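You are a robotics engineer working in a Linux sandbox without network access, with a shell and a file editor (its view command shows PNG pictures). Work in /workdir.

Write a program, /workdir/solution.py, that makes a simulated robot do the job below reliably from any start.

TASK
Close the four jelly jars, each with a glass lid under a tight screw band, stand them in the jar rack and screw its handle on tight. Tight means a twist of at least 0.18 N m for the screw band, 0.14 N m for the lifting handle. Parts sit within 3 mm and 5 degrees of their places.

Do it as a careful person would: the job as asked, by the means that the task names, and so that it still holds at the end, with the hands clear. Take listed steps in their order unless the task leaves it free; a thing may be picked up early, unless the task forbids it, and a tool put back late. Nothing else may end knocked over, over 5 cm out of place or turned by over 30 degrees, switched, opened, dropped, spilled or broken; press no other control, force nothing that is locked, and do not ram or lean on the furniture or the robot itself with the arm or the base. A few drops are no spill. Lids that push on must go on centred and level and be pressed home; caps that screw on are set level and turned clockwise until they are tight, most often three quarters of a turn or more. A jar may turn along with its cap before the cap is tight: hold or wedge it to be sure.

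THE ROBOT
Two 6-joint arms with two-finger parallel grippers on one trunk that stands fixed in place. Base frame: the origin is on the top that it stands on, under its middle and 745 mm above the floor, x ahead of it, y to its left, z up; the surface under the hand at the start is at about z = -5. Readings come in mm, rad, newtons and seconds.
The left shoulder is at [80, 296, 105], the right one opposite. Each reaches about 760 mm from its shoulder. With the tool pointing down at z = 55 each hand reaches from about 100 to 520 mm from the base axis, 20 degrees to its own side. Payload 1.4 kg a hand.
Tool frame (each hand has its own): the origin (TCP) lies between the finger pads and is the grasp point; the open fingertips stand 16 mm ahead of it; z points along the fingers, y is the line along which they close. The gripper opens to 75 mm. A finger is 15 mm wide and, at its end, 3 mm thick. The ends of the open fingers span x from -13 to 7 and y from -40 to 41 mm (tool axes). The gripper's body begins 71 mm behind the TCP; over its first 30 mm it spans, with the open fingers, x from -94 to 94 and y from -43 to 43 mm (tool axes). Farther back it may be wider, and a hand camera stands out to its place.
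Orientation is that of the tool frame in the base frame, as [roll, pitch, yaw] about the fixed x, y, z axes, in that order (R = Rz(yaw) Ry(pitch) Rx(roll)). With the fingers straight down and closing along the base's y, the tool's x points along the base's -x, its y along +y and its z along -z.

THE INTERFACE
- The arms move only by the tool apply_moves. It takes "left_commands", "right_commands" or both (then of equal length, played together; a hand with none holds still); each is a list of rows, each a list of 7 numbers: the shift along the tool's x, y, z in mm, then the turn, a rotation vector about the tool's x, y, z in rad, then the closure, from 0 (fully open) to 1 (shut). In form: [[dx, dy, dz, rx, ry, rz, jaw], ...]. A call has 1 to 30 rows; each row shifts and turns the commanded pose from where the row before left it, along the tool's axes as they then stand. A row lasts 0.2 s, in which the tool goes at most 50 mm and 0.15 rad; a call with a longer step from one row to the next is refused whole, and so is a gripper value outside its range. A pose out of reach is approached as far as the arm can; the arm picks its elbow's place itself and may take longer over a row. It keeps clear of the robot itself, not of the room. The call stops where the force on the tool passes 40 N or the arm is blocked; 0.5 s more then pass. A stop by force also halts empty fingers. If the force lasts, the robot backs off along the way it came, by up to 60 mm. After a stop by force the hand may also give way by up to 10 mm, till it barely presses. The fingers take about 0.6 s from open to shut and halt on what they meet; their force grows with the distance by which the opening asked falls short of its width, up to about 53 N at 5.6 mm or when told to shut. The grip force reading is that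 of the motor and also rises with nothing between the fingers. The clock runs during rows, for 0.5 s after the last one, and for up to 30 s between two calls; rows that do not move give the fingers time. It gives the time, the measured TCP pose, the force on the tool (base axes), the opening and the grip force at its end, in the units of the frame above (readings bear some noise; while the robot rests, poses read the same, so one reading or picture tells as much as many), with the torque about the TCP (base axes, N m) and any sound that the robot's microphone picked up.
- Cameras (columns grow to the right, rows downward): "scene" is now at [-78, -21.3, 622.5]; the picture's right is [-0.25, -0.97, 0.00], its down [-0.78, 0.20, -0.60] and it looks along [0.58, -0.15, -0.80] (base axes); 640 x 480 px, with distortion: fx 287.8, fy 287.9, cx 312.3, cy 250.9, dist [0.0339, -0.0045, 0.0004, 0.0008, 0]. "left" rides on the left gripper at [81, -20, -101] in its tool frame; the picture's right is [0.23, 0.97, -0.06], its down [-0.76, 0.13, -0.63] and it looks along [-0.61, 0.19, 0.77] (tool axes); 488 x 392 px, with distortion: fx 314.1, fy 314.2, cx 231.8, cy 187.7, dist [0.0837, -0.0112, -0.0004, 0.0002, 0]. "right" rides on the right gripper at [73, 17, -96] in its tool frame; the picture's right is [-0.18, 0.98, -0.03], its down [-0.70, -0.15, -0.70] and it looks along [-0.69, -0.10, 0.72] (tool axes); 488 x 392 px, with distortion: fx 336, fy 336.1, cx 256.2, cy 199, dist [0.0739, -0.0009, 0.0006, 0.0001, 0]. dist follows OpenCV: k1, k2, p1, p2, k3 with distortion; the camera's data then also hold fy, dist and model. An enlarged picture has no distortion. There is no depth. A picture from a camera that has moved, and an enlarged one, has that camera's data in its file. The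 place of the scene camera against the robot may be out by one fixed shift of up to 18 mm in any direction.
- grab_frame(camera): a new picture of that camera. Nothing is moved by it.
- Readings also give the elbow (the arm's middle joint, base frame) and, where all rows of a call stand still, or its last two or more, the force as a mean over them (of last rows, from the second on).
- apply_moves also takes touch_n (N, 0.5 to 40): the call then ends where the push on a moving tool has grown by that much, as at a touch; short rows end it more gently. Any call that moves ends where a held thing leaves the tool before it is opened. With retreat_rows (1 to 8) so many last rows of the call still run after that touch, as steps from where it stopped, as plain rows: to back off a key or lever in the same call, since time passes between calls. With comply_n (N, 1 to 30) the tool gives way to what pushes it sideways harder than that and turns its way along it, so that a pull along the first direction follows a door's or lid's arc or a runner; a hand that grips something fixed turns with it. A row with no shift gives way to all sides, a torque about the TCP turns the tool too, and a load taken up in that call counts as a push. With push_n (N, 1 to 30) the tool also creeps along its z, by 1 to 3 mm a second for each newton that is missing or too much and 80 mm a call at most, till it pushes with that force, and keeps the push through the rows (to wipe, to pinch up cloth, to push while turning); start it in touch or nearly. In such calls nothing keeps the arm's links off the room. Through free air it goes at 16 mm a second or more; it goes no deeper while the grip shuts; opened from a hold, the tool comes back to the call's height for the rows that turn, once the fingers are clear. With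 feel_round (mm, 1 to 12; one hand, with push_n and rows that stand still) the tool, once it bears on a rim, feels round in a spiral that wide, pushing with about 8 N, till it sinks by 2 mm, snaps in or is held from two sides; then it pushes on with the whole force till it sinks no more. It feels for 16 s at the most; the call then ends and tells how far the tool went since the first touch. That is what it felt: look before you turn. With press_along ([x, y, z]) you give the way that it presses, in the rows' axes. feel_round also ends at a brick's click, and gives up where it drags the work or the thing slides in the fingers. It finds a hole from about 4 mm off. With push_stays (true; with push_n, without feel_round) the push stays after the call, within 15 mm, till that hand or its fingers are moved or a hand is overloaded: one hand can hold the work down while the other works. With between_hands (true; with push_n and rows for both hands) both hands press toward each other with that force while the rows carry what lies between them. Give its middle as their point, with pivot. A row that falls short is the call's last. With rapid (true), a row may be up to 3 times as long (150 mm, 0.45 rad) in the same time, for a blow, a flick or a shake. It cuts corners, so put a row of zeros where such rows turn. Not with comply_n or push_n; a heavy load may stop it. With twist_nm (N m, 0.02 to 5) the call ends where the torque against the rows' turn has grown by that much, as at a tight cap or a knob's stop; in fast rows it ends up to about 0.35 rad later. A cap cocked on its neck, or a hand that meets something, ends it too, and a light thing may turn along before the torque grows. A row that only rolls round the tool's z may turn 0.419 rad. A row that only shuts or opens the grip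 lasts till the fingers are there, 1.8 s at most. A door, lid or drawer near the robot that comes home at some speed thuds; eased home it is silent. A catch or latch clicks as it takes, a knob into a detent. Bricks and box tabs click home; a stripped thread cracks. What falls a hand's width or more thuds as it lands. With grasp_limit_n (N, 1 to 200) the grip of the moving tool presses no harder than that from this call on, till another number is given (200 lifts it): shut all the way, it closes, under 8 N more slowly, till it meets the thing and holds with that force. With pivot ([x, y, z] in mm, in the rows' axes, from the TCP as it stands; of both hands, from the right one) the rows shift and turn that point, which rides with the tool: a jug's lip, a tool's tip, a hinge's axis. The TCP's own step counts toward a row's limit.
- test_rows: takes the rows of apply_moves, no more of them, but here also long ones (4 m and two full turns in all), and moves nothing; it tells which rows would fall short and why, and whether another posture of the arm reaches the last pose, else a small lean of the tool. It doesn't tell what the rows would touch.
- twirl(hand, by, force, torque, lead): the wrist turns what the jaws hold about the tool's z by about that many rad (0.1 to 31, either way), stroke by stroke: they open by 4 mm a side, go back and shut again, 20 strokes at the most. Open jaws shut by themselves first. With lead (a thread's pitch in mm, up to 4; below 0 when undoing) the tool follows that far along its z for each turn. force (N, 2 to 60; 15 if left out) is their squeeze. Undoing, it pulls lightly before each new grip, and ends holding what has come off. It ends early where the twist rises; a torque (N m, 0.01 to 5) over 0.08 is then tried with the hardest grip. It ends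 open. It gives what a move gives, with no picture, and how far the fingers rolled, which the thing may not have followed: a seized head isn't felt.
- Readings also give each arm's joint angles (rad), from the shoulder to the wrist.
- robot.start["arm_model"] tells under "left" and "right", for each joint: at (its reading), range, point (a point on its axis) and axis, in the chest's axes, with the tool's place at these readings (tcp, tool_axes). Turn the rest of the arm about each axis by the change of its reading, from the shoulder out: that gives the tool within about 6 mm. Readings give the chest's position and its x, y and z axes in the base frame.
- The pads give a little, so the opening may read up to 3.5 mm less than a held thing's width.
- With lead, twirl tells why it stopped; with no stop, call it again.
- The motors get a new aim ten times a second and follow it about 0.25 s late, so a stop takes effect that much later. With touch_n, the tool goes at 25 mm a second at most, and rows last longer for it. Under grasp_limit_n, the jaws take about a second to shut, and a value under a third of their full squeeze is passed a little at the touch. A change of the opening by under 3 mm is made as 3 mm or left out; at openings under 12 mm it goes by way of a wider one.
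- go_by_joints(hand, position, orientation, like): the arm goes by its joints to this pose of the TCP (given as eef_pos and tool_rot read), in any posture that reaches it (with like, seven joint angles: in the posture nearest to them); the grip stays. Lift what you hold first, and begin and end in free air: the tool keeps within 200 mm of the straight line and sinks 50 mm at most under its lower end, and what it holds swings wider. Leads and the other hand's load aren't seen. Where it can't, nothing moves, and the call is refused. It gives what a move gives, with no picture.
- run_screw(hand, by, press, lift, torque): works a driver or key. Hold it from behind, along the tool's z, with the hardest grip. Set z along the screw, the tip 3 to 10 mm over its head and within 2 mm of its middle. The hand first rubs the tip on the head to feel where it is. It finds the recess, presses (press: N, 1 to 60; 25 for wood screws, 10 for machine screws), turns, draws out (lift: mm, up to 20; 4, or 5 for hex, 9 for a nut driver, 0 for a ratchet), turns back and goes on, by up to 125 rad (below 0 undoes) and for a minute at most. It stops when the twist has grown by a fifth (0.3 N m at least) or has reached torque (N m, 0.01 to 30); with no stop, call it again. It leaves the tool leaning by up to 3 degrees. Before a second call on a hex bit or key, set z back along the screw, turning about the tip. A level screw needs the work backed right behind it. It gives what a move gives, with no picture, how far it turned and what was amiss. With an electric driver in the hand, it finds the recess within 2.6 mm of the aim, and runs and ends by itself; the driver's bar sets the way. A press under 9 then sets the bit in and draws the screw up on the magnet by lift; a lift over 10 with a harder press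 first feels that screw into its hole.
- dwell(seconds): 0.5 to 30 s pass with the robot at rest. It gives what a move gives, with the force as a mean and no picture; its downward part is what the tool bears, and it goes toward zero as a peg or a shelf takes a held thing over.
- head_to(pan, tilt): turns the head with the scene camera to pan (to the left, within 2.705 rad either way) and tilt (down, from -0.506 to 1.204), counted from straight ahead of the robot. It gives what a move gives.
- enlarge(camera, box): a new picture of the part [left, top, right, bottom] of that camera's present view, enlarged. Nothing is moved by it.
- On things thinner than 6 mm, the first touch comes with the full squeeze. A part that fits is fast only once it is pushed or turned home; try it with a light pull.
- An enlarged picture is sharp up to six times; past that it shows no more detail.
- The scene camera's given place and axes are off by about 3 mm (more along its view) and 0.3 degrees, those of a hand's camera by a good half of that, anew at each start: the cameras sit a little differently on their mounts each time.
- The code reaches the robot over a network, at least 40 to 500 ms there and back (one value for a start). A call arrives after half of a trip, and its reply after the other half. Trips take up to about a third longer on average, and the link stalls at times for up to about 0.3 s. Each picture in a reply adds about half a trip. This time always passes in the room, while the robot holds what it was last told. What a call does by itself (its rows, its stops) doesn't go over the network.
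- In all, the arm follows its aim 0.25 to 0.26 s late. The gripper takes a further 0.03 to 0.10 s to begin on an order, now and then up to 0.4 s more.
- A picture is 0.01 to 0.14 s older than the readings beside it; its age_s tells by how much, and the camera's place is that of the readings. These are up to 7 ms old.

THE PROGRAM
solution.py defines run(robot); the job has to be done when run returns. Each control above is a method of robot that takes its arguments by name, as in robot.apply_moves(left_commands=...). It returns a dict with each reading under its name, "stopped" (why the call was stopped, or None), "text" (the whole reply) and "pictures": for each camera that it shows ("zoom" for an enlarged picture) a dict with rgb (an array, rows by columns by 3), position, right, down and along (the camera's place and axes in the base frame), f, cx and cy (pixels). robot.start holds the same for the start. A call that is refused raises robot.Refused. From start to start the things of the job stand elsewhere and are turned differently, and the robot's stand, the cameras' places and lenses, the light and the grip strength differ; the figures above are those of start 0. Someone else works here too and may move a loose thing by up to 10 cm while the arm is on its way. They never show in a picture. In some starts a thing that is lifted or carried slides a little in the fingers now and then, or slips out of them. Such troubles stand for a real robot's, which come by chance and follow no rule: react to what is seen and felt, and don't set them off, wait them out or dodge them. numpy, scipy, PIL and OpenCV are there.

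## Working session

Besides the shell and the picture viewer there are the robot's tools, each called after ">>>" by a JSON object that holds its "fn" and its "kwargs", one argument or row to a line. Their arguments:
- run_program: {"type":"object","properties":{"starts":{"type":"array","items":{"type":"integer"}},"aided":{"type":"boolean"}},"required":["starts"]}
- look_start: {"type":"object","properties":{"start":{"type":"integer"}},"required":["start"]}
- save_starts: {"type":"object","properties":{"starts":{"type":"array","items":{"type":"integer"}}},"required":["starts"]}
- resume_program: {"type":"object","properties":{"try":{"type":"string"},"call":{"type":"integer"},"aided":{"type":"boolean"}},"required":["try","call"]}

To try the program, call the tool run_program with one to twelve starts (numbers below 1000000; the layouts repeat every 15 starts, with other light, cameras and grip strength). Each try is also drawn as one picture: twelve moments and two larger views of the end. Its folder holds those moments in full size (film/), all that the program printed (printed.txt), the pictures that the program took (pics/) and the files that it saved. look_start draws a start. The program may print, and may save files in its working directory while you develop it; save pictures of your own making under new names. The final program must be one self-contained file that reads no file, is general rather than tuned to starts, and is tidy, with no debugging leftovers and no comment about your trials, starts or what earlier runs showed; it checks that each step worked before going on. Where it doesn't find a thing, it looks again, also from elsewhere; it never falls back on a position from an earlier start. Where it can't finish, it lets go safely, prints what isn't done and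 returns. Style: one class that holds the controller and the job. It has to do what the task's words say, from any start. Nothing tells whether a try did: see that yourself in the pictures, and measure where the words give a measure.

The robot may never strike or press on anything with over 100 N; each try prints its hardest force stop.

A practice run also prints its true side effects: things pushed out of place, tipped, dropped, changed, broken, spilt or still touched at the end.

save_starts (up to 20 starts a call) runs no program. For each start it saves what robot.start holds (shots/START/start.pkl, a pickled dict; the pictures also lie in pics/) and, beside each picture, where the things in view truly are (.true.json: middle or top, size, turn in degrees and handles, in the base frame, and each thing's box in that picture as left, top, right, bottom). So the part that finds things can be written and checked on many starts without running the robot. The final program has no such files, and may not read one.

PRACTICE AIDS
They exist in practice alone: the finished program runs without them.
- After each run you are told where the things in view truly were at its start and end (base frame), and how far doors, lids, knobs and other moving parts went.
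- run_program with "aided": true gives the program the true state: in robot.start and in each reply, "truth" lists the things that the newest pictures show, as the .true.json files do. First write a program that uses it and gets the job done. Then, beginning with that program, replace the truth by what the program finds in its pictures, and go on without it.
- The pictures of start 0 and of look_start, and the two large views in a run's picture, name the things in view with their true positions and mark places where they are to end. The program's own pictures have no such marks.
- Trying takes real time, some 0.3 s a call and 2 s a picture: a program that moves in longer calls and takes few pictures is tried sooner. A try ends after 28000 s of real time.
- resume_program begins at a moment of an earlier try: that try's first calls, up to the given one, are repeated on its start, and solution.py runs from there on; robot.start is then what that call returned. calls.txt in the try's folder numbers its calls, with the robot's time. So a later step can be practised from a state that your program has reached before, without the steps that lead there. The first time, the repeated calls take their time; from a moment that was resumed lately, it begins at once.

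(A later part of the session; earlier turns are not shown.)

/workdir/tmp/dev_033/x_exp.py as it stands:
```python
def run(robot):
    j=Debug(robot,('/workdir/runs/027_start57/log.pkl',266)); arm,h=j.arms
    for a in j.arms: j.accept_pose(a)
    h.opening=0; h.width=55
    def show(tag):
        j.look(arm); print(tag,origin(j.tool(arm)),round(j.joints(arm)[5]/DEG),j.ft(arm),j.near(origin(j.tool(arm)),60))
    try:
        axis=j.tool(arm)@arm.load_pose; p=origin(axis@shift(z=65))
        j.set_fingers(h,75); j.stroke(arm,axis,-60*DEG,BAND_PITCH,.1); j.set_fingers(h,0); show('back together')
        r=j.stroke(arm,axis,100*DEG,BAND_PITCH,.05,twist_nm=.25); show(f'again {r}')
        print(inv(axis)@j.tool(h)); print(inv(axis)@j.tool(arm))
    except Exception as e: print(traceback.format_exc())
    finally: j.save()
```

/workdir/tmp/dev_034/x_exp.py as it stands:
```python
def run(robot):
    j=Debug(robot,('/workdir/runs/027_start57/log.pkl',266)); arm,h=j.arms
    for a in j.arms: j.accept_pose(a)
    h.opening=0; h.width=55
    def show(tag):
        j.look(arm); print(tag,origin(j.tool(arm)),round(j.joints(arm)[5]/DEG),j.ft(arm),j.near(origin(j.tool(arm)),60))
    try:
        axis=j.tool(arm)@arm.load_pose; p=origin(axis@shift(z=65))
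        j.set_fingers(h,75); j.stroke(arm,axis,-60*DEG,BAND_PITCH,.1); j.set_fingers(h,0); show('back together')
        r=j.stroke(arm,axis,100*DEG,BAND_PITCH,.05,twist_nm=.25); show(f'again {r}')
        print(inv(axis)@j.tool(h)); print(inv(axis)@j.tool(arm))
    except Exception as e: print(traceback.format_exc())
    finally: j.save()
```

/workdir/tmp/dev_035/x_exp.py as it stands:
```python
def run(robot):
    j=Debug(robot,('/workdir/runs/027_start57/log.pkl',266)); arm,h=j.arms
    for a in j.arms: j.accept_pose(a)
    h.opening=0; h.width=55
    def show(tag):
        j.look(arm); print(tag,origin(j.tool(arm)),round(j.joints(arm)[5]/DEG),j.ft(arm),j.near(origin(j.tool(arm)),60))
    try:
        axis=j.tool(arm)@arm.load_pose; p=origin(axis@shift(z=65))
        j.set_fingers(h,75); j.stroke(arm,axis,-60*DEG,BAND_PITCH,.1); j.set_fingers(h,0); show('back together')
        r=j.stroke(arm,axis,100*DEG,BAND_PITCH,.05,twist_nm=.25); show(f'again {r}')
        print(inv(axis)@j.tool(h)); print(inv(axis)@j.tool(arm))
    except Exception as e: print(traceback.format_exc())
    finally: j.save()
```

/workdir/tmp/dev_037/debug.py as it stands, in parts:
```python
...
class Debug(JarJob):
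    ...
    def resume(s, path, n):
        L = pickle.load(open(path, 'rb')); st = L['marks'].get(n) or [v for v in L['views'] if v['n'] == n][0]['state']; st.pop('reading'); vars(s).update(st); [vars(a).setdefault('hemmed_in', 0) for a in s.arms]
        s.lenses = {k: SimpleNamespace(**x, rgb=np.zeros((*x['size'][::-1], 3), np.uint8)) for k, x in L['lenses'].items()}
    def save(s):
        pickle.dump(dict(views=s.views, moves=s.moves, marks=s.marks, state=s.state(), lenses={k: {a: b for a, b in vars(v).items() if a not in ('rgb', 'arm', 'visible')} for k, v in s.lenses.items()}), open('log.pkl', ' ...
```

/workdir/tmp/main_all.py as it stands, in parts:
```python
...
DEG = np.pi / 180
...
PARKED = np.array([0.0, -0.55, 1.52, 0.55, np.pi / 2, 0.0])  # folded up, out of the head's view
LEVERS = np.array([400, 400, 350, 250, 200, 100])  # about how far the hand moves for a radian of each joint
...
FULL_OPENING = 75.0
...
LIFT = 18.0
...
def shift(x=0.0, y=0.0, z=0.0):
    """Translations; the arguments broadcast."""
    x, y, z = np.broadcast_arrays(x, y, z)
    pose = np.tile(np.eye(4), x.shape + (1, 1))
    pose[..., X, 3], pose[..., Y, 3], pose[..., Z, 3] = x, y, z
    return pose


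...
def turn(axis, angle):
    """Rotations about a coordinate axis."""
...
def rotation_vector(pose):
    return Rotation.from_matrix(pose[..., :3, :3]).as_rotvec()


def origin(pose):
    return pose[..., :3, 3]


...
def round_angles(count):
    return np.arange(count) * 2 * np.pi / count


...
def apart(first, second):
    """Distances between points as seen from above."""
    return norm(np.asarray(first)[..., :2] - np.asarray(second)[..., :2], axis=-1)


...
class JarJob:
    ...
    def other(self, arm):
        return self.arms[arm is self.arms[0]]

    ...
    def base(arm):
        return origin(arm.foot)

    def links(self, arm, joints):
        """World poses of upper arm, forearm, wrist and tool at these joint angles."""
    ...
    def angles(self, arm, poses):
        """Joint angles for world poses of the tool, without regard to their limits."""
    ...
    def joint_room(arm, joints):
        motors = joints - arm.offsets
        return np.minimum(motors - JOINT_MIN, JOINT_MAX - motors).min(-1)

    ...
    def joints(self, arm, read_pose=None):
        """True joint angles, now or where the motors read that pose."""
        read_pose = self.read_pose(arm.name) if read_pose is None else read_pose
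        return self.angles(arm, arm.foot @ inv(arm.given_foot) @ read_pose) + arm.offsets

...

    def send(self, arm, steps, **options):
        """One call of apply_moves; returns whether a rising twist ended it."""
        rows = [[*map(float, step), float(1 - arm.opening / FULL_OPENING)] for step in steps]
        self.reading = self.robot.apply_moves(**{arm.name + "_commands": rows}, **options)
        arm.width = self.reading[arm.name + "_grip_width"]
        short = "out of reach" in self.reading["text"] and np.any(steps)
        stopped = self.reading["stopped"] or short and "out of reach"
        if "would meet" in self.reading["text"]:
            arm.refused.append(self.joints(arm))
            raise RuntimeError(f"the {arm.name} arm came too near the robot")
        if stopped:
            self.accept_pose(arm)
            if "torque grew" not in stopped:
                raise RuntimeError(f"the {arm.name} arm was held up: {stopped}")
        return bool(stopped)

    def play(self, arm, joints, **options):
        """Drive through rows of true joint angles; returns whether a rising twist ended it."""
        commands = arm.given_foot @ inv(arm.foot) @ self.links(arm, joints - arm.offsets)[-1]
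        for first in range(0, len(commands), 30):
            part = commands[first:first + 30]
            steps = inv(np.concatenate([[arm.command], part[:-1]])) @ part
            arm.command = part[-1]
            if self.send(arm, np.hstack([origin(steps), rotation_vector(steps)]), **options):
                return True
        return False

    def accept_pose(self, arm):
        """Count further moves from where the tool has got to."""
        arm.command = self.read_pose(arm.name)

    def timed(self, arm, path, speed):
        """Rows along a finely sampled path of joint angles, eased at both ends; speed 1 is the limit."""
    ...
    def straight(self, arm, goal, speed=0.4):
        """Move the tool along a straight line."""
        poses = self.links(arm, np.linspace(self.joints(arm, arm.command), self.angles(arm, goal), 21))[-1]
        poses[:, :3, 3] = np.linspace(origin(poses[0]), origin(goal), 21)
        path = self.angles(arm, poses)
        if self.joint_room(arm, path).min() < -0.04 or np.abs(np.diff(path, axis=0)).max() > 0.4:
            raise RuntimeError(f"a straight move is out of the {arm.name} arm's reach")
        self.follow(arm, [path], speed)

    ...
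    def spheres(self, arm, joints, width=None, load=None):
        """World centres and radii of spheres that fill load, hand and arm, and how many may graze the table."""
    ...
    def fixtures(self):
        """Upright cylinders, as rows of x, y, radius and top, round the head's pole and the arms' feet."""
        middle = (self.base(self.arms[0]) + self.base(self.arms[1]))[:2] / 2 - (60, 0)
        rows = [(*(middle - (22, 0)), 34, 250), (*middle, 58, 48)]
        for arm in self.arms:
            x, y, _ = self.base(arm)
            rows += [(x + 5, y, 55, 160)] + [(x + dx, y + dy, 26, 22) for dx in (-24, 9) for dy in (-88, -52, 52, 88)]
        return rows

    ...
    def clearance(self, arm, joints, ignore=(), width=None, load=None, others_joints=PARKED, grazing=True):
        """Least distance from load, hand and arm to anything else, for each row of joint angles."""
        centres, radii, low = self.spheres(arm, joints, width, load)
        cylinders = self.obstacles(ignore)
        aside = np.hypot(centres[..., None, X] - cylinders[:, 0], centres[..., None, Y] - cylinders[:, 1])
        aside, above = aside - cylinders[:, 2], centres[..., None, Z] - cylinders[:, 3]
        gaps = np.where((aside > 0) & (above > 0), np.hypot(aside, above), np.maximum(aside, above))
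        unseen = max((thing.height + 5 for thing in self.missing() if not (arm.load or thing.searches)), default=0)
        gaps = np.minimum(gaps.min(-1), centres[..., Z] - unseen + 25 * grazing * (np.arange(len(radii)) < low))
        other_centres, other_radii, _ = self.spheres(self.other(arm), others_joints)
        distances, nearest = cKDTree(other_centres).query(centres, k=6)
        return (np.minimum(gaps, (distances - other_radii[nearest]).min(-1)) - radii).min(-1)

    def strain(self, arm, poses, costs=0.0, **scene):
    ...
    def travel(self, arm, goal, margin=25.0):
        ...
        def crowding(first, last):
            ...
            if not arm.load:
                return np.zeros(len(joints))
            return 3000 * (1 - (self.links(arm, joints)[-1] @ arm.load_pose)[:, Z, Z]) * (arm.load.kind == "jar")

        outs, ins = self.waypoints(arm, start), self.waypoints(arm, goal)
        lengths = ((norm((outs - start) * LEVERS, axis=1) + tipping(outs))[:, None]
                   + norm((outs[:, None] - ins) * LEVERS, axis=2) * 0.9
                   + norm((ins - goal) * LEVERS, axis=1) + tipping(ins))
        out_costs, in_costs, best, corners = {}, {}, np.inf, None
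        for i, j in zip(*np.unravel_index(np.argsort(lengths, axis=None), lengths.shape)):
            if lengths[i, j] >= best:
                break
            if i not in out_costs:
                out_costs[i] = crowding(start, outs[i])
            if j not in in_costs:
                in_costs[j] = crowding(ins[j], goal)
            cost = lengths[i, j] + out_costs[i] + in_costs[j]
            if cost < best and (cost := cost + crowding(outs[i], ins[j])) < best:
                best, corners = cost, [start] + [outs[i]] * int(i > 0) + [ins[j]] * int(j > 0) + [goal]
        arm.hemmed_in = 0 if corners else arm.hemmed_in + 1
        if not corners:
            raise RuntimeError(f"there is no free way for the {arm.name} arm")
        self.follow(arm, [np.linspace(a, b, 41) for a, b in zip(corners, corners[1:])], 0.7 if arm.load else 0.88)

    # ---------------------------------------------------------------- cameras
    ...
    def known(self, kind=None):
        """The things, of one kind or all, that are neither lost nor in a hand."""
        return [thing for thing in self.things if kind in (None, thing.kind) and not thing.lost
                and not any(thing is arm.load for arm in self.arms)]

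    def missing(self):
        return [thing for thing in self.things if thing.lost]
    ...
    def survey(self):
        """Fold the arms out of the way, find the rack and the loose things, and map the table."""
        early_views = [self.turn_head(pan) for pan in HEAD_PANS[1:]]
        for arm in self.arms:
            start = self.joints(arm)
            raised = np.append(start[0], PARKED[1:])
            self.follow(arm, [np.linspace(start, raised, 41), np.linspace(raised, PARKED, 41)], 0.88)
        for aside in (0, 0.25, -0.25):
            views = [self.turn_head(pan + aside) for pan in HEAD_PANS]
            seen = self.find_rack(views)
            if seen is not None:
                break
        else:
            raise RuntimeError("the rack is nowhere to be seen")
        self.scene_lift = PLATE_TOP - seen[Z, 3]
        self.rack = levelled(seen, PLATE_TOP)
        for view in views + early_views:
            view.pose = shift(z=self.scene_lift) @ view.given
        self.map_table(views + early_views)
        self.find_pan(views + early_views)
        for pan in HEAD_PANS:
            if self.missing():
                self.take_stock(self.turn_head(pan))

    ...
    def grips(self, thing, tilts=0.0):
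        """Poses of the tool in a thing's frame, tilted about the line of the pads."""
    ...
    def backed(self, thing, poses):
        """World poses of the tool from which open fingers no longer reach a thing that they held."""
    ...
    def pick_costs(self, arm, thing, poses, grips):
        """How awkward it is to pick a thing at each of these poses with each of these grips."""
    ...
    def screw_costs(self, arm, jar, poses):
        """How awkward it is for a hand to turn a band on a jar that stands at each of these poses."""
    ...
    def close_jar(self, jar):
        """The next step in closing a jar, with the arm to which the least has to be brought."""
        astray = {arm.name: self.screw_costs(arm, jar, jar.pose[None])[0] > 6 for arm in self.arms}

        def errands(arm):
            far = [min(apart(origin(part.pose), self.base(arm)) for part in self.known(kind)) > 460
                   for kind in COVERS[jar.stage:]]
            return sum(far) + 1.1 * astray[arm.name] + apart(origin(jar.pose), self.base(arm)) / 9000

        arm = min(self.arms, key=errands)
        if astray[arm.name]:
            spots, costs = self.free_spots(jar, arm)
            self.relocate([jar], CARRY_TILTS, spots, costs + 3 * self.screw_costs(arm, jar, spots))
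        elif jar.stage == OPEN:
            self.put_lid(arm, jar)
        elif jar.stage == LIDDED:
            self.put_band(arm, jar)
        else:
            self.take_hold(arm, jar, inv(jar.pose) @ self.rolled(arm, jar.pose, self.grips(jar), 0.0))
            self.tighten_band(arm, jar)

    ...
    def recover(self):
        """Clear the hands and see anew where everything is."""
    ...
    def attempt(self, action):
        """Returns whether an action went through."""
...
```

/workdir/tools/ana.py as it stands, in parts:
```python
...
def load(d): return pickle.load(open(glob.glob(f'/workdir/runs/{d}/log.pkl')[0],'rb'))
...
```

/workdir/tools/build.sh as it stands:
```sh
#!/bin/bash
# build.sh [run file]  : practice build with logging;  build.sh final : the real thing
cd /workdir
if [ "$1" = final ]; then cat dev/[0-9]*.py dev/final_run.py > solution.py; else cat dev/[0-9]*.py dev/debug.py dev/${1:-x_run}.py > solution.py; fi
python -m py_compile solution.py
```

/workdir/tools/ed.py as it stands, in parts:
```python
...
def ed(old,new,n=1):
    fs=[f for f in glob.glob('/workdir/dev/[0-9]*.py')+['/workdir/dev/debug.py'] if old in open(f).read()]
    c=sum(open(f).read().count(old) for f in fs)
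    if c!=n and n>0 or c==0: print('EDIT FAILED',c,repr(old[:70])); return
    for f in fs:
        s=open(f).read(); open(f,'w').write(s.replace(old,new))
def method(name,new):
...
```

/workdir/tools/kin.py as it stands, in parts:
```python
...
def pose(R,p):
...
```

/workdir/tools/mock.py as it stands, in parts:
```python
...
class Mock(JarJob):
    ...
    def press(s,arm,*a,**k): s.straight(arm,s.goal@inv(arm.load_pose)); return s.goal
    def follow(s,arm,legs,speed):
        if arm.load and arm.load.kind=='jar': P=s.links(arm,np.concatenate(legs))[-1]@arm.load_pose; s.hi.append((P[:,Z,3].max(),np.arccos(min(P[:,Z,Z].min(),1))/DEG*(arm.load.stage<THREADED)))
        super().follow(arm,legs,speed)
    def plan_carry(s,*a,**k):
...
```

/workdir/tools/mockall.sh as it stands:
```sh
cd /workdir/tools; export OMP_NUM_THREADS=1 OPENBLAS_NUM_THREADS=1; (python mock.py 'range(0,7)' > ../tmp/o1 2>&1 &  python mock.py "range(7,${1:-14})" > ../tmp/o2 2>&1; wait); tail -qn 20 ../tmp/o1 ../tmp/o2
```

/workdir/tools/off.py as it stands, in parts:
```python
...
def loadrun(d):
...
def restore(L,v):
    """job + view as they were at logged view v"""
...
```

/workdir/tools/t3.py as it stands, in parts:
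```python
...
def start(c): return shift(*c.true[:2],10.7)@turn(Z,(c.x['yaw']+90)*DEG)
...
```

```bash
cd /workdir/tools; grep " plan " ../runs/037_start104/log.txt | cut -c1-190 | sed 's/array//g' | head -50; for r in 027_start59 033_start74 035_start89; do echo $r; grep " plan .*jar'\|plan.*None" ../runs/$r/log.txt | cut -c1-190 | sed 's/array//g' | grep relocate; done
```

```text
[115 159] plan close_jar/put_lid ('left', 'lid', ([231., -87.,   1.]), ([283., 243.,  76.]), 'tilt', 0, 'cost', 0.3) 0.9s
[145 206] plan close_jar/put_band None 0.0s
[145 206] plan close_jar/put_band/bring/relocate ('left', 'band', ([ 390., -103.,   -0.]), ([170., 520.,   0.]), 'tilt', 30, 'cost', 8.0) 2.6s
[164 244] plan close_jar/put_band ('left', 'band', ([169., 520.,   1.]), ([283., 246.,  79.]), 'tilt', 0, 'cost', 0.9) 0.0s
[220 374] plan close_jar/relocate None 0.1s
[220 374] plan close_jar/relocate/make_room ('left', 'jar', ([252., 390.,   1.]), ([170., 580.,   0.]), 'tilt', 0, 'cost', 1.5) 0.5s
[238 405] plan close_jar/relocate None 0.1s
[264 434] plan close_jar/relocate None 0.1s
[288 457] plan close_jar/relocate None 0.1s
[312 481] plan close_jar/relocate ('left', 'jar', ([410., 362.,   1.]), ([ 260., -290.,    0.]), 'tilt', 45, 'cost', 12.8) 0.2s
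[331 521] plan close_jar/put_lid ('right', 'lid', ([ 187., -183.,    1.]), ([ 265., -286.,   76.]), 'tilt', 0, 'cost', 0.0) 0.7s
[359 562] plan close_jar/put_band ('right', 'band', ([ 407., -255.,   -1.]), ([ 265., -286.,   79.]), 'tilt', 0, 'cost', 0.9) 0.0s
[422 699] plan close_jar/put_lid ('left', 'lid', ([ 310., -109.,    1.]), ([169., 581.,  76.]), 'tilt', 10, 'cost', 0.3) 0.4s
[444 730] plan close_jar/put_lid ('left', 'lid', ([ 125., -157.,    1.]), ([169., 581.,  76.]), 'tilt', 10, 'cost', 0.4) 0.5s
[476 781] plan close_jar/put_band None 0.0s
[476 781] plan close_jar/put_band/bring/relocate ('right', 'band', ([ 428., -405.,   -1.]), ([230., 250.,   0.]), 'tilt', 35, 'cost', 11.1) 1.5s
[511 834] plan close_jar/put_band None 0.0s
[511 834] plan close_jar/put_band/bring/relocate ('right', 'band', ([ 390., -379.,   -0.]), ([230., 250.,   0.]), 'tilt', 35, 'cost', 12.8) 1.3s
[529 870] plan close_jar/put_band ('left', 'band', ([229., 250.,  -1.]), ([170., 583.,  79.]), 'tilt', 0, 'cost', 3.3) 0.0s
[589 1019] plan close_jar/relocate ('left', 'jar', ([140., 350.,  -1.]), ([ 170., -140.,    0.]), 'tilt', 10, 'cost', 23.0) 0.1s
[610 1063] plan close_jar/put_lid ('right', 'lid', ([232., -78.,   1.]), ([ 170., -140.,   76.]), 'tilt', 0, 'cost', 3.6) 0.4s
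[639 1106] plan close_jar/put_band ('right', 'band', ([ 134., -244.,    0.]), ([ 167., -143.,   79.]), 'tilt', 0, 'cost', 6.0) 0.0s
[697 1244] plan stand_up/relocate ('left', 'handle', ([333., 520.,  15.]), ([290., 490.,   1.]), 'tilt', 55, 'cost', 9.0) 0.8s
[719 1289] plan rack_jar ('left', 'jar', ([323., 274.,  -0.]), ([341.,  34.,   4.]), 'tilt', 10, 'cost', 0.3) 1.2s
[744 1329] plan rack_jar ('right', 'jar', ([146., -16.,  -2.]), ([247.,   4.,   4.]), 'tilt', 5, 'cost', 0.1) 1.0s
[767 1369] plan rack_jar ('left', 'jar', ([173., 579.,   3.]), ([311., 128.,   4.]), 'tilt', 5, 'cost', 0.2) 0.6s
[793 1413] plan rack_jar ('left', 'jar', ([109.,  72.,  -2.]), ([217.,  98.,   4.]), 'tilt', 5, 'cost', 3.4) 0.4s
[820 1453] plan mount_handle ('left', 'handle', ([289., 493.,   2.]), ([279.,  66., 124.]), 'tilt', 15, 'cost', 1.4) 0.1s
027_start59
[170 363] plan close_jar/relocate ('left', 'jar', ([139., 363.,  -0.]), ([170., -80.,   0.]), 'tilt', 5, 'cost', 12.0) 0.2s
[277 592] plan close_jar/relocate ('left', 'jar', ([408., 374.,   1.]), ([ 320., -200.,    0.]), 'tilt', 35, 'cost', 10.2) 0.4s
033_start74
[178 376] plan close_jar/relocate ('left', 'jar', ([145., 350.,  -0.]), ([170., -80.,   0.]), 'tilt', 5, 'cost', 9.4) 0.2s
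[283 598] plan close_jar/relocate ('left', 'jar', ([413., 358.,   1.]), ([ 290., -170.,    0.]), 'tilt', 25, 'cost', 10.9) 0.4s
035_start89
[211 403] plan close_jar/relocate ('left', 'jar', ([151., 368.,  -0.]), ([140., -50.,   0.]), 'tilt', 5, 'cost', 12.8) 0.2s
[337 668] plan close_jar/relocate ('left', 'jar', ([418., 375.,   1.]), ([ 260., -200.,    0.]), 'tilt', 30, 'cost', 10.0) 0.4s
```

```bash
cd /workdir/tools; cat > t1.py <<'E'
from off import *
L=loadrun('037_start104')
for n in (264,589):
    v=[v for v in L['views'] if v['n']<=n][-1]; j,_=restore(L,v)
    jar=min(j.known('jar'),key=lambda t:apart(origin(t.pose),(140,350)))
    print(n,origin(jar.pose),[origin(t.pose).round() for t in j.known('jar')])
    for arm in j.arms:
        print(arm.name,j.base(arm),arm.offsets/DEG)
        tilts=np.arange(-40,96,5)*DEG
        H=turn(Z,round_angles(72))
        picks=(jar.pose@H)[:,None]@j.grips(jar,tilts)
        st=np.stack([picks,j.backed(jar,picks),shift(z=LIFT)@picks],-3)
        q=j.angles(arm,st); room=j.joint_room(arm,q).min(-1)
        c=np.array([j.pick_costs(arm,jar,jar.pose@H,j.grips(jar,tilts[k:k+1]))[:,0] for k in range(len(tilts))]).T
        for k in range(len(tilts)):
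            if room[:,k].max()>-0.02:
                i=np.argmax(room[:,k]); g=j.clearance(arm,q[room[:,k]>0.015,k],ignore=[jar],width=75).min(-1) if (room[:,k]>0.015).any() else np.array([-99])
                print('  tilt',round(tilts[k]/DEG),'room %.2f'%room[i,k],'n',(room[:,k]>0.015).sum(),'best gap %.0f'%g.max(),'cost %.1f'%c[:,k].min(), 'coarse %.1f'%c[::3,k].min())
E
python t1.py
```

```text
264 [140.23 350.3   -0.88] [array([410., 362.,   1.]), array([169., 581.,   0.]), array([323., 274.,  -0.]), array([140., 350.,  -1.])]
left [ 40.54 294.48 106.77] [ 0.28 -0.31  0.24 -2.33  0.35  0.15]
  tilt -40 room 0.03 n 14 best gap 1 cost 26.4 coarse inf
  tilt -35 room 0.03 n 16 best gap 7 cost 23.0 coarse 23.2
  tilt -30 room 0.03 n 18 best gap 10 cost 18.4 coarse 19.8
  tilt -25 room 0.04 n 23 best gap 15 cost 13.3 coarse 13.3
  tilt -20 room 0.05 n 39 best gap 28 cost 7.4 coarse 7.5
  tilt -15 room 0.06 n 46 best gap 26 cost 3.0 coarse 3.0
  tilt -10 room 0.08 n 46 best gap 24 cost 1.7 coarse 1.7
  tilt -5 room 0.10 n 45 best gap 24 cost 0.8 coarse 0.9
  tilt 0 room 0.13 n 43 best gap 21 cost 0.4 coarse 0.5
  tilt 5 room 0.15 n 41 best gap 18 cost 0.7 coarse 2.0
  tilt 10 room 0.17 n 37 best gap 11 cost 3.4 coarse 8.4
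  tilt 15 room 0.18 n 33 best gap 4 cost 8.7 coarse 8.7
  tilt 20 room 0.19 n 28 best gap -2 cost inf coarse inf
  tilt 25 room 0.19 n 23 best gap -10 cost inf coarse inf
  tilt 30 room 0.19 n 16 best gap -17 cost inf coarse inf
  tilt 35 room 0.17 n 7 best gap -20 cost inf coarse inf
  tilt 40 room 0.14 n 1 best gap -45 cost inf coarse inf
right [  58.5  -310.04  103.83] [-1.08 -0.47  0.44  2.21 -2.31  2.53]
  tilt 55 room 0.19 n 8 best gap -11 cost inf coarse inf
  tilt 60 room 0.41 n 13 best gap -3 cost inf coarse inf
  tilt 65 room 0.57 n 16 best gap -3 cost inf coarse inf
  tilt 70 room 0.69 n 18 best gap -14 cost inf coarse inf
  tilt 75 room 0.79 n 20 best gap -25 cost inf coarse inf
  tilt 80 room 0.80 n 22 best gap -35 cost inf coarse inf
  tilt 85 room 0.67 n 23 best gap -46 cost inf coarse inf
  tilt 90 room 0.50 n 23 best gap -55 cost inf coarse inf
  tilt 95 room 0.34 n 23 best gap -69 cost inf coarse inf
589 [140.21 350.23  -0.78] [array([146., -16.,  -2.]), array([173., 579.,   3.]), array([323., 274.,  -0.]), array([140., 350.,  -1.])]
left [ 40.54 294.48 106.77] [ 0.28 -0.31  0.24 -2.33  0.35  0.15]
  tilt -40 room 0.03 n 14 best gap 1 cost 26.7 coarse inf
  tilt -35 room 0.03 n 13 best gap 3 cost 23.5 coarse 23.5
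  tilt -30 room 0.03 n 18 best gap 10 cost 18.6 coarse 20.0
  tilt -25 room 0.04 n 23 best gap 15 cost 13.5 coarse 13.5
  tilt -20 room 0.05 n 39 best gap 28 cost 7.5 coarse 7.6
  tilt -15 room 0.06 n 46 best gap 26 cost 3.0 coarse 3.0
  tilt -10 room 0.08 n 46 best gap 24 cost 1.7 coarse 1.7
  tilt -5 room 0.10 n 45 best gap 24 cost 0.9 coarse 0.9
  tilt 0 room 0.13 n 43 best gap 21 cost 0.4 coarse 0.5
  tilt 5 room 0.15 n 41 best gap 17 cost 0.8 coarse 2.1
  tilt 10 room 0.17 n 37 best gap 11 cost 3.5 coarse 8.4
  tilt 15 room 0.18 n 33 best gap 4 cost 8.9 coarse 8.9
  tilt 20 room 0.19 n 28 best gap -3 cost inf coarse inf
  tilt 25 room 0.19 n 23 best gap -10 cost inf coarse inf
  tilt 30 room 0.19 n 16 best gap -17 cost inf coarse inf
  tilt 35 room 0.17 n 7 best gap -21 cost inf coarse inf
  tilt 40 room 0.14 n 1 best gap -45 cost inf coarse inf
right [  58.5  -310.04  103.83] [-1.08 -0.47  0.44  2.21 -2.31  2.53]
  tilt 55 room 0.19 n 8 best gap -11 cost inf coarse inf
  tilt 60 room 0.41 n 13 best gap -3 cost inf coarse inf
  tilt 65 room 0.57 n 16 best gap -3 cost inf coarse inf
  tilt 70 room 0.69 n 18 best gap -14 cost inf coarse inf
  tilt 75 room 0.79 n 20 best gap -25 cost inf coarse inf
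  tilt 80 room 0.80 n 22 best gap -35 cost inf coarse inf
  tilt 85 room 0.67 n 23 best gap -46 cost inf coarse inf
  tilt 90 room 0.50 n 23 best gap -56 cost inf coarse inf
  tilt 95 room 0.34 n 23 best gap -69 cost inf coarse inf
```

```bash
cd /workdir/tools; cat > e1.py <<'E'
from ed import *
ed('''    def send(self, arm, steps, **options):
        """One call of apply_moves; returns whether a rising twist ended it."""
        rows = [[*map(float, step), float(1 - arm.opening / FULL_OPENING)] for step in steps]
        self.reading = self.robot.apply_moves(**{arm.name + "_commands": rows}, **options)
''','''    def steps(self, arm, joints):
        """Steps of the commanded pose through rows of true joint angles, and the pose in which they end."""
        commands = arm.given_foot @ inv(arm.foot) @ self.links(arm, joints - arm.offsets)[-1]
        steps = inv(np.concatenate([[arm.command], commands[:-1]])) @ commands
        return np.hstack([origin(steps), rotation_vector(steps)]), commands[-1]

    @staticmethod
    def rows(arm, steps):
        return {arm.name + "_commands": [[*map(float, step), float(1 - arm.opening / FULL_OPENING)] for step in steps]}

    def send(self, arm, steps, **options):
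        """One call of apply_moves; returns whether a rising twist ended it."""
        self.reading = self.robot.apply_moves(**self.rows(arm, steps), **options)
''')
method('play','''    def play(self, arm, joints, **options):
        """Drive through rows of true joint angles; returns whether a rising twist ended it."""
        for first in range(0, len(joints), 30):
            steps, arm.command = self.steps(arm, joints[first:first + 30])
            if self.send(arm, steps, **options):
                return True
        return False

    def robot_allows(self, arm, goal):
        """Whether the robot's own guard against meeting itself lets an arm go straight to these joint angles."""
        steps, _ = self.steps(arm, np.linspace(self.joints(arm), goal, 21)[1:])
        return "would meet" not in self.robot.test_rows(**self.rows(arm, steps))["text"]
''')
ed('''                out_costs[i] = crowding(start, outs[i])
''','''                out_costs[i] = crowding(start, outs[i])
                if just_refused and np.isfinite(out_costs[i]) and not (i and self.robot_allows(arm, outs[i])):
                    out_costs[i] = np.inf
''')
ed('''        out_costs, in_costs, best, corners = {}, {}, np.inf, None
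''','''        just_refused = any(norm((refused - start) * LEVERS) < 30 for refused in arm.refused[-1:])
        out_costs, in_costs, best, corners = {}, {}, np.inf, None
''')
ed('''        unseen = max((thing.height + 5 for thing in self.missing() if not (arm.load or thing.searches)), default=0)
        gaps = np.minimum(gaps.min(-1), centres[..., Z] - unseen + 25 * grazing * (np.arange(len(radii)) < low))
        other_centres, other_radii, _ = self.spheres(self.other(arm), others_joints)
        distances, nearest = cKDTree(other_centres).query(centres, k=6)
        return (np.minimum(gaps, (distances - other_radii[nearest]).min(-1)) - radii).min(-1)
''','''        gaps -= radii[:, None]
        gaps[..., :len(self.fixtures())] *= 0.6  # the robot keeps a wider margin from its own body
        unseen = max((thing.height + 5 for thing in self.missing() if not (arm.load or thing.searches)), default=0)
        table = centres[..., Z] - unseen - radii
        table += 25 * (grazing & (np.arange(len(radii)) < low) & (table > -0.4 * radii))
        other_centres, other_radii, _ = self.spheres(self.other(arm), others_joints)
        distances, nearest = cKDTree(other_centres).query(centres, k=6)
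        return np.min([gaps.min(-1), table, (distances - other_radii[nearest]).min(-1) - radii], axis=(0, -1))
''')
ed('34, 250)','34, 320)')
ed('''costs + 3 * self.screw_costs(arm, jar, spots))''','''costs + 3 * np.minimum(self.screw_costs(arm, jar, spots), 12))''')
E
python e1.py; cd /workdir; cat dev/x_exp.py; cat tmp/o1 tmp/o2 > tmp/mock_before; cd tools; bash mockall.sh 15 | cut -c1-520
```

```text
def run(robot):
    d,n=min([('035_start96',250,416),('035_start86',135,257)],key=lambda c:abs(c[2]-robot.start.get('t',0)))[:2] if 't' in robot.start else CASE
    j=Debug(robot,(f'/workdir/runs/{d}/log.pkl',n))
    j.reading=j.robot.dwell(seconds=.5)
    for a in j.arms: j.accept_pose(a)
    try:
        for t in j.things:
            if t.kind in COVERS and min(apart(j.middle(t),p) for p in((417,295),(337,-418)))<35: t.lost=True
        j.look_around(); j.next_step(); j.recover(); print([(t['name'],t['centre'],t['tilt']) for t in j.spy.truth if t['tilt']>5])
    except Exception as e: print(traceback.format_exc())
    finally: j.save()
CASE=('035_start86',135)
0 Rl10:0 Rb0:3 M[213  16  46]38 Lj>15:6 Rl5:0 Rb0:1 M[ 257 -130   70]22 Rj>40:11 Lj>5:9 Rl5:0 Rb0:1 M[261 -74  85]13 Rl5:0 Rb0:2 M[ 314 -258   95]26 Lh>60:9 Rj30:3 Rj20:2 Lj20:1 Rj10:0 Rh25:2 rS70/45 rS90/45 | sim 673s cpu 21s jar z/tilt [169.   0.]
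1 Rl0:0 Rb0:1 M[192 -42  61]23 Rj>10:6 Rj>40:12 Lj>15:10 Rl0:0 Rb0:1 M[ 228 -165   68]20 Rl0:0 Rb0:1 M[ 291 -198   82]22 Rl10:2 Rb0:7 M[ 254 -171   89]12 Rh>114:17 Rh>64:7 Rj15:1 Rj15:1 Rj5:0 Rj5:0 Rh20:2 rS70/35 | sim 648s cpu 34s jar z/tilt [175.  11.]
2 Lj>35:11 Rl0:1 Lb0:3 M[215  44  80]16 Lj>10:11 Rl15:1 Rb0:1 M[285 -40  35]39 Ll20:1 Lb0:3 M[371 179  88]18 Lj>40:14 Ll25:5 Lb0:5 M[341 211  76]20 Lh>64:10 Lj10:0 Lj10:0 Lj5:0 Lj5:0 Lh20:1 lS70/40 lS70/25 | sim 709s cpu 36s jar z/tilt [185.  11.]
3 Rj>20:7 Rj>20:9 Rj>20:12 Lj>0:9 Rl0:0 Rb0:1 M[231  23  57]28 Rl5:0 Rb0:1 M[ 403 -250   86]20 Rl0:0 Rb0:1 M[ 372 -214   65]30 Rl5:1 Rb>35:8 Rb0:2 M[ 292 -246  108]15 Rh>99:21 Rh>64:7 Rj0:0 Rj0:0 Rj0:0 Rj5:0 Rh5:0 rS200/0 rS160/0 | sim 780s cpu 47s jar z/tilt [168.   0.]
4 Rl5:0 Rb0:1 M[181  -4  45]37 Rj>15:6 Lj>5:8 Rl5:0 Rb0:1 M[261 -21  44]28 Lj>5:8 Rl20:1 Rb0:1 M[289 -44  30]37 Rl5:1 Rb0:1 M[ 308 -252  109]19 Lh>55:15 Rj5:0 Rj5:0 Rj0:0 Rj5:0 Rh15:1 rS70/30 rS90/30 rS90/30 | sim 773s cpu 34s jar z/tilt [198.   0.]
5 Rl0:0 Rb0:1 M[209 -47  42]27 Rj>0:6 Rj>25:9 Rj>20:9 Rl0:0 Rb0:2 M[ 384 -190   68]25 Rl10:0 Rb0:12 M[ 195 -165   80]17 Rl0:0 Rb>40:21 Rb0:2 M[ 389 -187   81]15 Rh>69:18 Rh>59:14 Rj0:0 Rj0:0 Rj0:0 Rj0:1 Rh10:0 rS200/0 | sim 715s cpu 60s jar z/tilt [147.   0.]
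6 Ll0:0 Lb0:1 M[281 231  77]19 Ll10:0 Lb0:1 M[305 258  92]16 Lj>10:7 Ll5:0 Lb0:2 M[270 212  92]19 Lj>20:9 Ll5:0 Lb0:4 M[336 257  88]15 Lh>84:16 Lh>59:10 Lj0:0 Lj0:0 Lj0:0 Lj0:0 Lh15:1 lS50/25 | sim 651s cpu 59s jar z/tilt [176.   0.]
7 Ll5:0 Lb0:4 M[276 179  75]14 Lj>10:6 Ll5:0 Lb0:1 M[218   8  39]36 Lj>40:12 Ll25:2 Rb0:4 M[303 -70  64]30 Lj>10:7 Rl25:6 Lb>10:4 Rb0:1 M[295 -96  79]16 Lh>59:5 Lj5:0 Lj5:0 Lj5:0 Lj5:0 Lh15:1 lS70/30 | sim 704s cpu 23s jar z/tilt [121.   0.]
8 Ll0:0 Lb0:1 M[204  95  79]17 Lj>0:3 Ll10:3 Lb0:1 M[237 183  83]21 Ll0:7 Lb0:3 M[272 203  73]18 Lj>5:6 Rl5:10 Rb0:1 M[201 -92  76]13 Lh>63:11 Lj30:3 Lj10:0 Lj5:0 Lj0:0 Lh15:1 lS50/20 lS90/20 lS90/20 | sim 688s cpu 33s jar z/tilt [175.  11.]
9 Rl5:0 Rb0:3 M[207 -15  91]18 Rj>40:12 Lj>5:7 Rl5:0 Rb0:1 M[293 -51  82]16 Lj>5:8 Rl15:1 Rb0:3 M[275 -56  60]28 Rl25:9 Rb>25:8 Rb0:1 M[ 336 -239   98]21 Rh>114:33 Rh>64:20 Rj0:0 Rj0:0 Rj0:0 Rj15:5 Rh20:7 rS50/30 rS90/30 rS90/30 | sim 753s cpu 49s jar z/tilt [260.  11.]
10 Ll0:0 Lb0:1 M[329 207  60]22 Ll20:1 Lb0:2 M[315 248  85]17 Ll10:2 Lb0:3 M[290 240  79]20 Lj>15:8 Ll25:2 Lb0:9 M[307 113  62]19 Lh>99:21 Lh>55:9 Lj0:0 Lj0:0 Lj0:0 Lj5:1 Lh15:1 lS50/20 | sim 656s cpu 40s jar z/tilt [241.   0.]
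11 Rl5:0 Rb0:1 M[197 -54  55]30 Rl10:0 Rb0:4 M[318 -52  61]30 Lj>15:9 Rl5:0 Rb0:2 M[270 -89  76]21 Lj>5:9 Rl25:3 Rb0:2 M[277 -48  60]31 Rh>55:14 Rj5:0 Rj5:0 Rj5:0 Rj10:1 Rh20:2 rS50/30 rS90/30 rS90/30 rS90/30 rS90/30 | sim 749s cpu 43s jar z/tilt [188.  11.]
12 Lj>5:4 Lj>40:10 Ll0:0 Lb0:1 M[267 207  60]25 Ll15:3 Lb0:1 M[311 187  79]13 Lj>20:7 Rl10:0 Lb0:1 M[222  75  52]30 Ll10:7 Lb0:1 M[263 223  86]14 Lh>84:15 Rh>64:6 Lj5:0 Lj5:0 Lj5:0 Lj5:0 Lh15:1 lS70/25 | sim 731s cpu 30s jar z/tilt [170.   1.]
13 Rl0:0 Rb0:1 M[207  25  38]36 Lj>35:10 Rl5:0 Rb0:1 M[202  23  49]32 Rj>25:9 Rj>10:9 Rl5:1 Rb0:1 M[261 -49  47]29 Rl20:1 Rb>40:8 Rb0:1 M[ 250 -202   83]19 Rh>55:11 Rj0:0 Rj0:0 Rj0:0 Rj0:1 Rh15:1 rS50/20 | sim 817s cpu 55s jar z/tilt [200.  11.]
14 Ll10:0 Lb>25:7 Lb0:8 M[325 232  96]25 Lj>10:29 Rl0:0 Rb0:1 M[196 -43  45]38 Lj>15:9 Rl0:0 Rb0:1 M[243 -81  83]25 Lj>20:8 Rl0:1 Rb0:8 M[ 349 -207   66]29 ERR there is no room for a jar ['next_step', 'close_jar', 'put_band', 'tighten_band', 'put_aside'] | sim 551s cpu 28s jar z/tilt [260.  11.]
```

```bash
cd /workdir; grep STEP runs/037_start103/log.txt | tail -7 | tr '\n' ' '; grep STEP runs/037_start102/log.txt | tail -2| tr '\n' ' '; tail -3 runs/037_start102/calls.txt | cut -c1-200
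python - <<'E'
s=open('/workdir/dev/debug.py').read()
s=s.replace("st = L['marks'].get(n) or [v for v in L['views'] if v['n'] == n][0]['state']","st = L['marks'].get(n) or ([v['state'] for v in L['views'] if v['n'] == n] + [L['state']])[0]")
open('/workdir/dev/debug.py','w').write(s)
E
cat > dev/x_exp.py <<'E'
def run(robot):
    d,n=CASE
    j=Debug(robot,(f'/workdir/runs/{d}/log.pkl',n)); j.spy.most=5
    j.reading=j.robot.dwell(seconds=.5)
    for a in j.arms: j.accept_pose(a)
    try:
        a=j.arms[0]; print(j.robot.test_rows(**j.rows(a,j.steps(a,np.linspace(j.joints(a),PARKED,21)[1:])[0]))['text'][:600])
        j.recover(); print(j.spy.n)
    except Exception as e: print(traceback.format_exc())
    finally: j.save()
CASE=('037_start102',626)
E
tools/build.sh x_exp
```

```text
[796 1640] STEP [822 1682] STEP [842 1716] STEP [862 1752] STEP [882 1788] STEP [902 1824] STEP [922 1860] STEP [551 975] STEP [607 1102] STEP 639 1158.4 s apply_moves
640 1159.5 s apply_moves
641 1160.5 s apply_moves
```

>>> {"fn": "resume_program", "kwargs": {
  "try": "037_start102",
  "call": 626,
  "aided": true
}}

```text
start 102: the program ran to its end; ended at 1149 s after 6 calls; force stops 0; side effects: none; picture: runs/038_start102/film.png
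truly, at the start (base frame, mm): jar rack middle [385.0, 250.0, 56.0], turned -104.0 degrees; quince jelly jar middle [140.0, 425.0, 31.0], turned 40.0 degrees; glass lid middle [398.0, 83.0, -2.0], turned -91.0 degrees; quince jelly jar middle [467.0, 599.0, 31.0], turned 115.0 degrees; glass lid middle [195.0, 93.0, -2.0], turned -153.0 degrees; quince jelly jar middle [226.0, 493.0, 31.0], turned 91.0 degrees; glass lid middle [147.0, 234.0, -2.0], turned 34.0 degrees; quince jelly jar middle [535.0, 483.0, 31.0], turned 63.0 degrees; glass lid middle [294.0, -222.0, -2.0], turned 56.0 degrees; screw band middle [364.0, -51.0, 1.0], turned -98.0 degrees; screw band middle [161.0, -34.0, 1.0], turned 173.0 degrees; screw band middle [325.0, 71.0, 1.0], turned 144.0 degrees; screw band middle [391.0, 16.0, 1.0], turned -87.0 degrees; lifting handle middle [512.0, 405.0, 1.0], turned -21.0 degrees; copper preserving pan middle [599.0, -252.0, 43.0], turned -101.0 degrees; leaflet middle [697.0, 270.0, 123.0], turned -88.0 degrees
truly, at the end (base frame, mm): jar rack middle [385.0, 250.0, 56.0], turned -104.0 degrees; quince jelly jar middle [209.0, 6.0, 31.0], turned 67.0 degrees; glass lid middle [354.0, 451.0, 74.0], turned 69.0 degrees; quince jelly jar middle [355.0, 450.0, 31.0], turned -129.0 degrees; glass lid middle [208.0, 5.0, 74.0], turned 114.0 degrees; screw band middle [355.0, 450.0, 74.0], turned 0.0 degrees; screw band middle [209.0, 6.0, 74.0], turned -74.0 degrees; lifting handle middle [209.0, 125.0, 11.0], turned 89.0 degrees
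every row is in reach
Traceback (most recent call last):
  File "solution.py", line 1890, in run
    j.recover(); print(j.spy.n)
    ~~~~~~~~~^^
  File "solution.py", line 1738, in recover
    self.clear_hands()
    ~~~~~~~~~~~~~~~~^^
  File "solution.py", line 1728, in clear_hands
    self.park(arm)
    ~~~~~~~~~^^^^^
  File "solution.py", line 363, in park
    self.travel(arm, PARKED)
    ~~~~~~~~~~~^^^^^^^^^^^^^
  File "solution.py", line 524, in travel
    self.follow(arm, [np.linspace(a, b, 41) for a, b in zip(corners, corners[1:])], 0.7 if arm.load else 0.88)
    ~~~~~~~~~~~^^^^^^^^^^^^^^^^^^^^^^^^^^^^^^^^^^^^^^^^^^^^^^^^^^^^^^^^^^^^^^^^^^^^^^^^^^^^^^^^^^^^^^^^^^^^^^^
  File "solution.py", line 326, in follow
    self.play(arm, np.concatenate([self.timed(arm, leg, speed) for leg in legs]))
    ~~~~~~~~~^^^^^^^^^^^^^^^^^^^^^^^^^^^^^^^^^^^^^^^^^^^^^^^^^^^^^^^^^^^^^^^^^^^^
  File "solution.py", line 302, in play
    if self.send(arm, steps, **options):
       ~~~~~~~~~^^^^^^^^^^^^^^^^^^^^^^^
  File "solution.py", line 1821, in send
    c = arm.command; r = super().send(arm, steps, **k); R = s.reading; h = arm.name
                         ~~~~~~~~~~~~^^^^^^^^^^^^^^^^^
  File "solution.py", line 291, in send
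    raise RuntimeError(f"the {arm.name} arm came too near the robot")
RuntimeError: the left arm came too near the robot
```

```bash
cd /workdir; cat runs/038_start102/log.txt | cut -c1-250; cat runs/038_start102/calls.txt | tail -7
```

```text
[628 1146] !! ['every row is in reach']
[630 1148] !! ['every row is in reach']
[631 1148] !! ['every row is in reach']
[632 1149] !! ["left hand out of reach, approached as far as the arm can: row 1 (row 1: the arm would meet the robot's body; short by 9.0 mm and 0.0 rad)"]
626 1145.0 s apply_moves
627 1146.2 s dwell
628 1146.4 s test_rows
629 1147.5 s apply_moves
630 1147.7 s test_rows
631 1148.0 s test_rows
632 1149.0 s apply_moves
```

```bash
cd /workdir; cat > dev/x_exp.py <<'E'
def run(robot):
    d,n=CASE
    j=Debug(robot,(f'/workdir/runs/{d}/log.pkl',n)); j.spy.most=5
    j.reading=j.robot.dwell(seconds=.5)
    for a in j.arms: j.accept_pose(a)
    try:
        a=j.arms[0]; R=a.command[:3,:3]
        for v in [(0,0,0),(0,0,1),(0,0,4),(0,0,9),(0,0,25),(4,0,0),(-4,0,0),(-20,0,0),(0,4,0),(0,-4,0),(0,20,0),(0,0,-4),(0,0,-12)]:
            print(v,robot.test_rows(**j.rows(a,[[*(R.T@v),0,0,0]]))['text'][:130])
        for v in [(0,0,4),(0,0,9),(0,0,25)]:
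            r=robot.apply_moves(**j.rows(a,[[*(R.T@v),0,0,0]])); print(v,r['left_eef_pos'],[l[-70:] for l in r['text'].split('\n') if 'reach' in l])
    except Exception as e: print(traceback.format_exc()[-600:])
    finally: j.save()
CASE=('037_start102',626)
E
tools/build.sh x_exp
```

```text
(no output)
```

>>> {"fn": "resume_program", "kwargs": {
  "try": "037_start102",
  "call": 626,
  "aided": true
}}

```text
start 102: the program ran to its end; ended at 1151 s after 17 calls; force stops 0; side effects: none; picture: runs/039_start102/film.png
truly, at the start (base frame, mm): jar rack middle [385.0, 250.0, 56.0], turned -104.0 degrees; quince jelly jar middle [140.0, 425.0, 31.0], turned 40.0 degrees; glass lid middle [398.0, 83.0, -2.0], turned -91.0 degrees; quince jelly jar middle [467.0, 599.0, 31.0], turned 115.0 degrees; glass lid middle [195.0, 93.0, -2.0], turned -153.0 degrees; quince jelly jar middle [226.0, 493.0, 31.0], turned 91.0 degrees; glass lid middle [147.0, 234.0, -2.0], turned 34.0 degrees; quince jelly jar middle [535.0, 483.0, 31.0], turned 63.0 degrees; glass lid middle [294.0, -222.0, -2.0], turned 56.0 degrees; screw band middle [364.0, -51.0, 1.0], turned -98.0 degrees; screw band middle [161.0, -34.0, 1.0], turned 173.0 degrees; screw band middle [325.0, 71.0, 1.0], turned 144.0 degrees; screw band middle [391.0, 16.0, 1.0], turned -87.0 degrees; lifting handle middle [512.0, 405.0, 1.0], turned -21.0 degrees; copper preserving pan middle [599.0, -252.0, 43.0], turned -101.0 degrees; leaflet middle [697.0, 270.0, 123.0], turned -88.0 degrees
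truly, at the end (base frame, mm): jar rack middle [385.0, 250.0, 56.0], turned -104.0 degrees; quince jelly jar middle [209.0, 6.0, 31.0], turned 67.0 degrees; glass lid middle [354.0, 451.0, 74.0], turned 69.0 degrees; quince jelly jar middle [355.0, 450.0, 31.0], turned -129.0 degrees; glass lid middle [208.0, 5.0, 74.0], turned 114.0 degrees; screw band middle [355.0, 450.0, 74.0], turned 0.0 degrees; screw band middle [209.0, 6.0, 74.0], turned -74.0 degrees; lifting handle middle [209.0, 125.0, 11.0], turned 89.0 degrees
(0, 0, 0) every row is in reach
(0, 0, 1) every row is in reach
(0, 0, 4) left hand would fall short: row 1 (row 1: the arm would meet the robot's body; short by 4.0 mm and 0.0 rad; no clear posture reach
(0, 0, 9) left hand would fall short: row 1 (row 1: the arm would meet the robot's body; short by 9.0 mm and 0.0 rad; no clear posture reach
(0, 0, 25) left hand would fall short: row 1 (row 1: the arm would meet the robot's body; short by 25.0 mm and 0.0 rad; no clear posture reac
(4, 0, 0) every row is in reach
(-4, 0, 0) left hand would fall short: row 1 (row 1: the arm would meet the robot's body; short by 4.0 mm and 0.0 rad; no clear posture reach
(-20, 0, 0) left hand would fall short: row 1 (row 1: the arm would meet the robot's body; short by 20.0 mm and 0.0 rad; no clear posture reac
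(0, 4, 0) left hand would fall short: row 1 (row 1: the arm would meet the robot's body; short by 4.0 mm and 0.0 rad; no clear posture reach
(0, -4, 0) every row is in reach
(0, 20, 0) left hand would fall short: row 1 (row 1: the arm would meet the robot's body; short by 20.0 mm and 0.0 rad; no clear posture reac
(0, 0, -4) every row is in reach
(0, 0, -12) every row is in reach
(0, 0, 4) [193.0, 132.9, 40.2] ["w 1: the arm would meet the robot's body; short by 4.0 mm and 0.0 rad)"]
(0, 0, 9) [193.0, 132.9, 40.2] ["w 1: the arm would meet the robot's body; short by 9.0 mm and 0.0 rad)"]
(0, 0, 25) [193.0, 132.9, 40.2] [" 1: the arm would meet the robot's body; short by 26.0 mm and 0.0 rad)"]
```

```bash
cd /workdir/tools; cat > e1.py <<'E'
from ed import *
method('robot_allows','''    def robot_allows(self, arm, joints):
        """Whether the robot's own guard against meeting itself passes the first rows of true joint angles."""
        return "would meet" not in self.robot.test_rows(**self.rows(arm, self.steps(arm, joints[:30])[0]))["text"]
''')
ed('''                if just_refused and np.isfinite(out_costs[i]) and not (i and self.robot_allows(arm, outs[i])):
                    out_costs[i] = np.inf
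''','')
ed('''                best, corners = cost, [start] + [outs[i]] * int(i > 0) + [ins[j]] * int(j > 0) + [goal]
        arm.hemmed_in = 0 if corners else arm.hemmed_in + 1
        if not corners:
            raise RuntimeError(f"there is no free way for the {arm.name} arm")
        self.follow(arm, [np.linspace(a, b, 41) for a, b in zip(corners, corners[1:])], 0.7 if arm.load else 0.88)
''','''                rows = self.through(arm, [start] + [outs[i]] * int(i > 0) + [ins[j]] * int(j > 0) + [goal])
                if just_refused and not self.robot_allows(arm, rows):
                    out_costs[i] = np.inf
                else:
                    best, way = cost, rows
        arm.hemmed_in = arm.hemmed_in + 1 if way is None else 0
        if way is None:
            raise RuntimeError(f"there is no free way for the {arm.name} arm")
        self.play(arm, way)
''')
ed('out_costs, in_costs, best, corners = {}','out_costs, in_costs, best, way = {}')
method('follow','''    def through(self, arm, corners):
        """Rows from each of these joint angles to the next."""
        legs = [np.linspace(first, last, 41) for first, last in zip(corners, corners[1:])]
        return np.concatenate([self.timed(arm, leg, 0.7 if arm.load else 0.88) for leg in legs])
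''')
ed('self.follow(arm, [path], speed)','self.play(arm, self.timed(arm, path, speed))')
ed('''            raised = np.append(start[0], PARKED[1:])
            self.follow(arm, [np.linspace(start, raised, 41), np.linspace(raised, PARKED, 41)], 0.88)
''','''            self.play(arm, self.through(arm, [start, np.append(start[0], PARKED[1:]), PARKED]))
''')
E
python e1.py; grep -n "follow(" ../dev/*.py *.py | head; python - <<'E'
s=open('/workdir/tools/mock.py').read()
s=s.replace("def follow(s,arm,legs,speed):","def play(s,arm,rows,**k):").replace("s.links(arm,np.concatenate(legs))","s.links(arm,rows)").replace("super().follow(arm,legs,speed)","return super().play(arm,rows,**k)").replace("if arm.load and arm.load.kind=='jar': P","if arm.load and arm.load.kind=='jar' and len(rows): P")
open('/workdir/tools/mock.py','w').write(s)
E
cd /workdir; cat > dev/x_exp.py <<'E'
def run(robot):
    d,n=CASE
    j=Debug(robot,(f'/workdir/runs/{d}/log.pkl',n)); j.spy.most=5
    j.reading=j.robot.dwell(seconds=.5)
    for a in j.arms: j.accept_pose(a)
    try:
        for k in range(4):
            if j.attempt(j.recover): break
        print(j.spy.n)
    except Exception as e: print(traceback.format_exc()[-600:])
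    finally: j.save()
CASE=('037_start102',626)
E
tools/build.sh x_exp
```

```text
../dev/x_probe.py:6:        j.follow(arm, [np.linspace(start, raised, 41), np.linspace(raised, PARKED, 41)], 0.88)
../dev/x_probe.py:29:    j.follow(holder,[np.linspace(j.joints(holder,holder.command),j.angles(holder,h),41)],.8)
../dev/x_probe2.py:7:        j.follow(arm, [np.linspace(start, raised, 41), np.linspace(raised, PARKED, 41)], 0.88)
e1.py:13:        self.follow(arm, [np.linspace(a, b, 41) for a, b in zip(corners, corners[1:])], 0.7 if arm.load else 0.88)
e1.py:30:ed('self.follow(arm, [path], speed)','self.play(arm, self.timed(arm, path, speed))')
e1.py:32:            self.follow(arm, [np.linspace(start, raised, 41), np.linspace(raised, PARKED, 41)], 0.88)
mock.py:35:    def follow(s,arm,legs,speed):
mock.py:37:        super().follow(arm,legs,speed)
```

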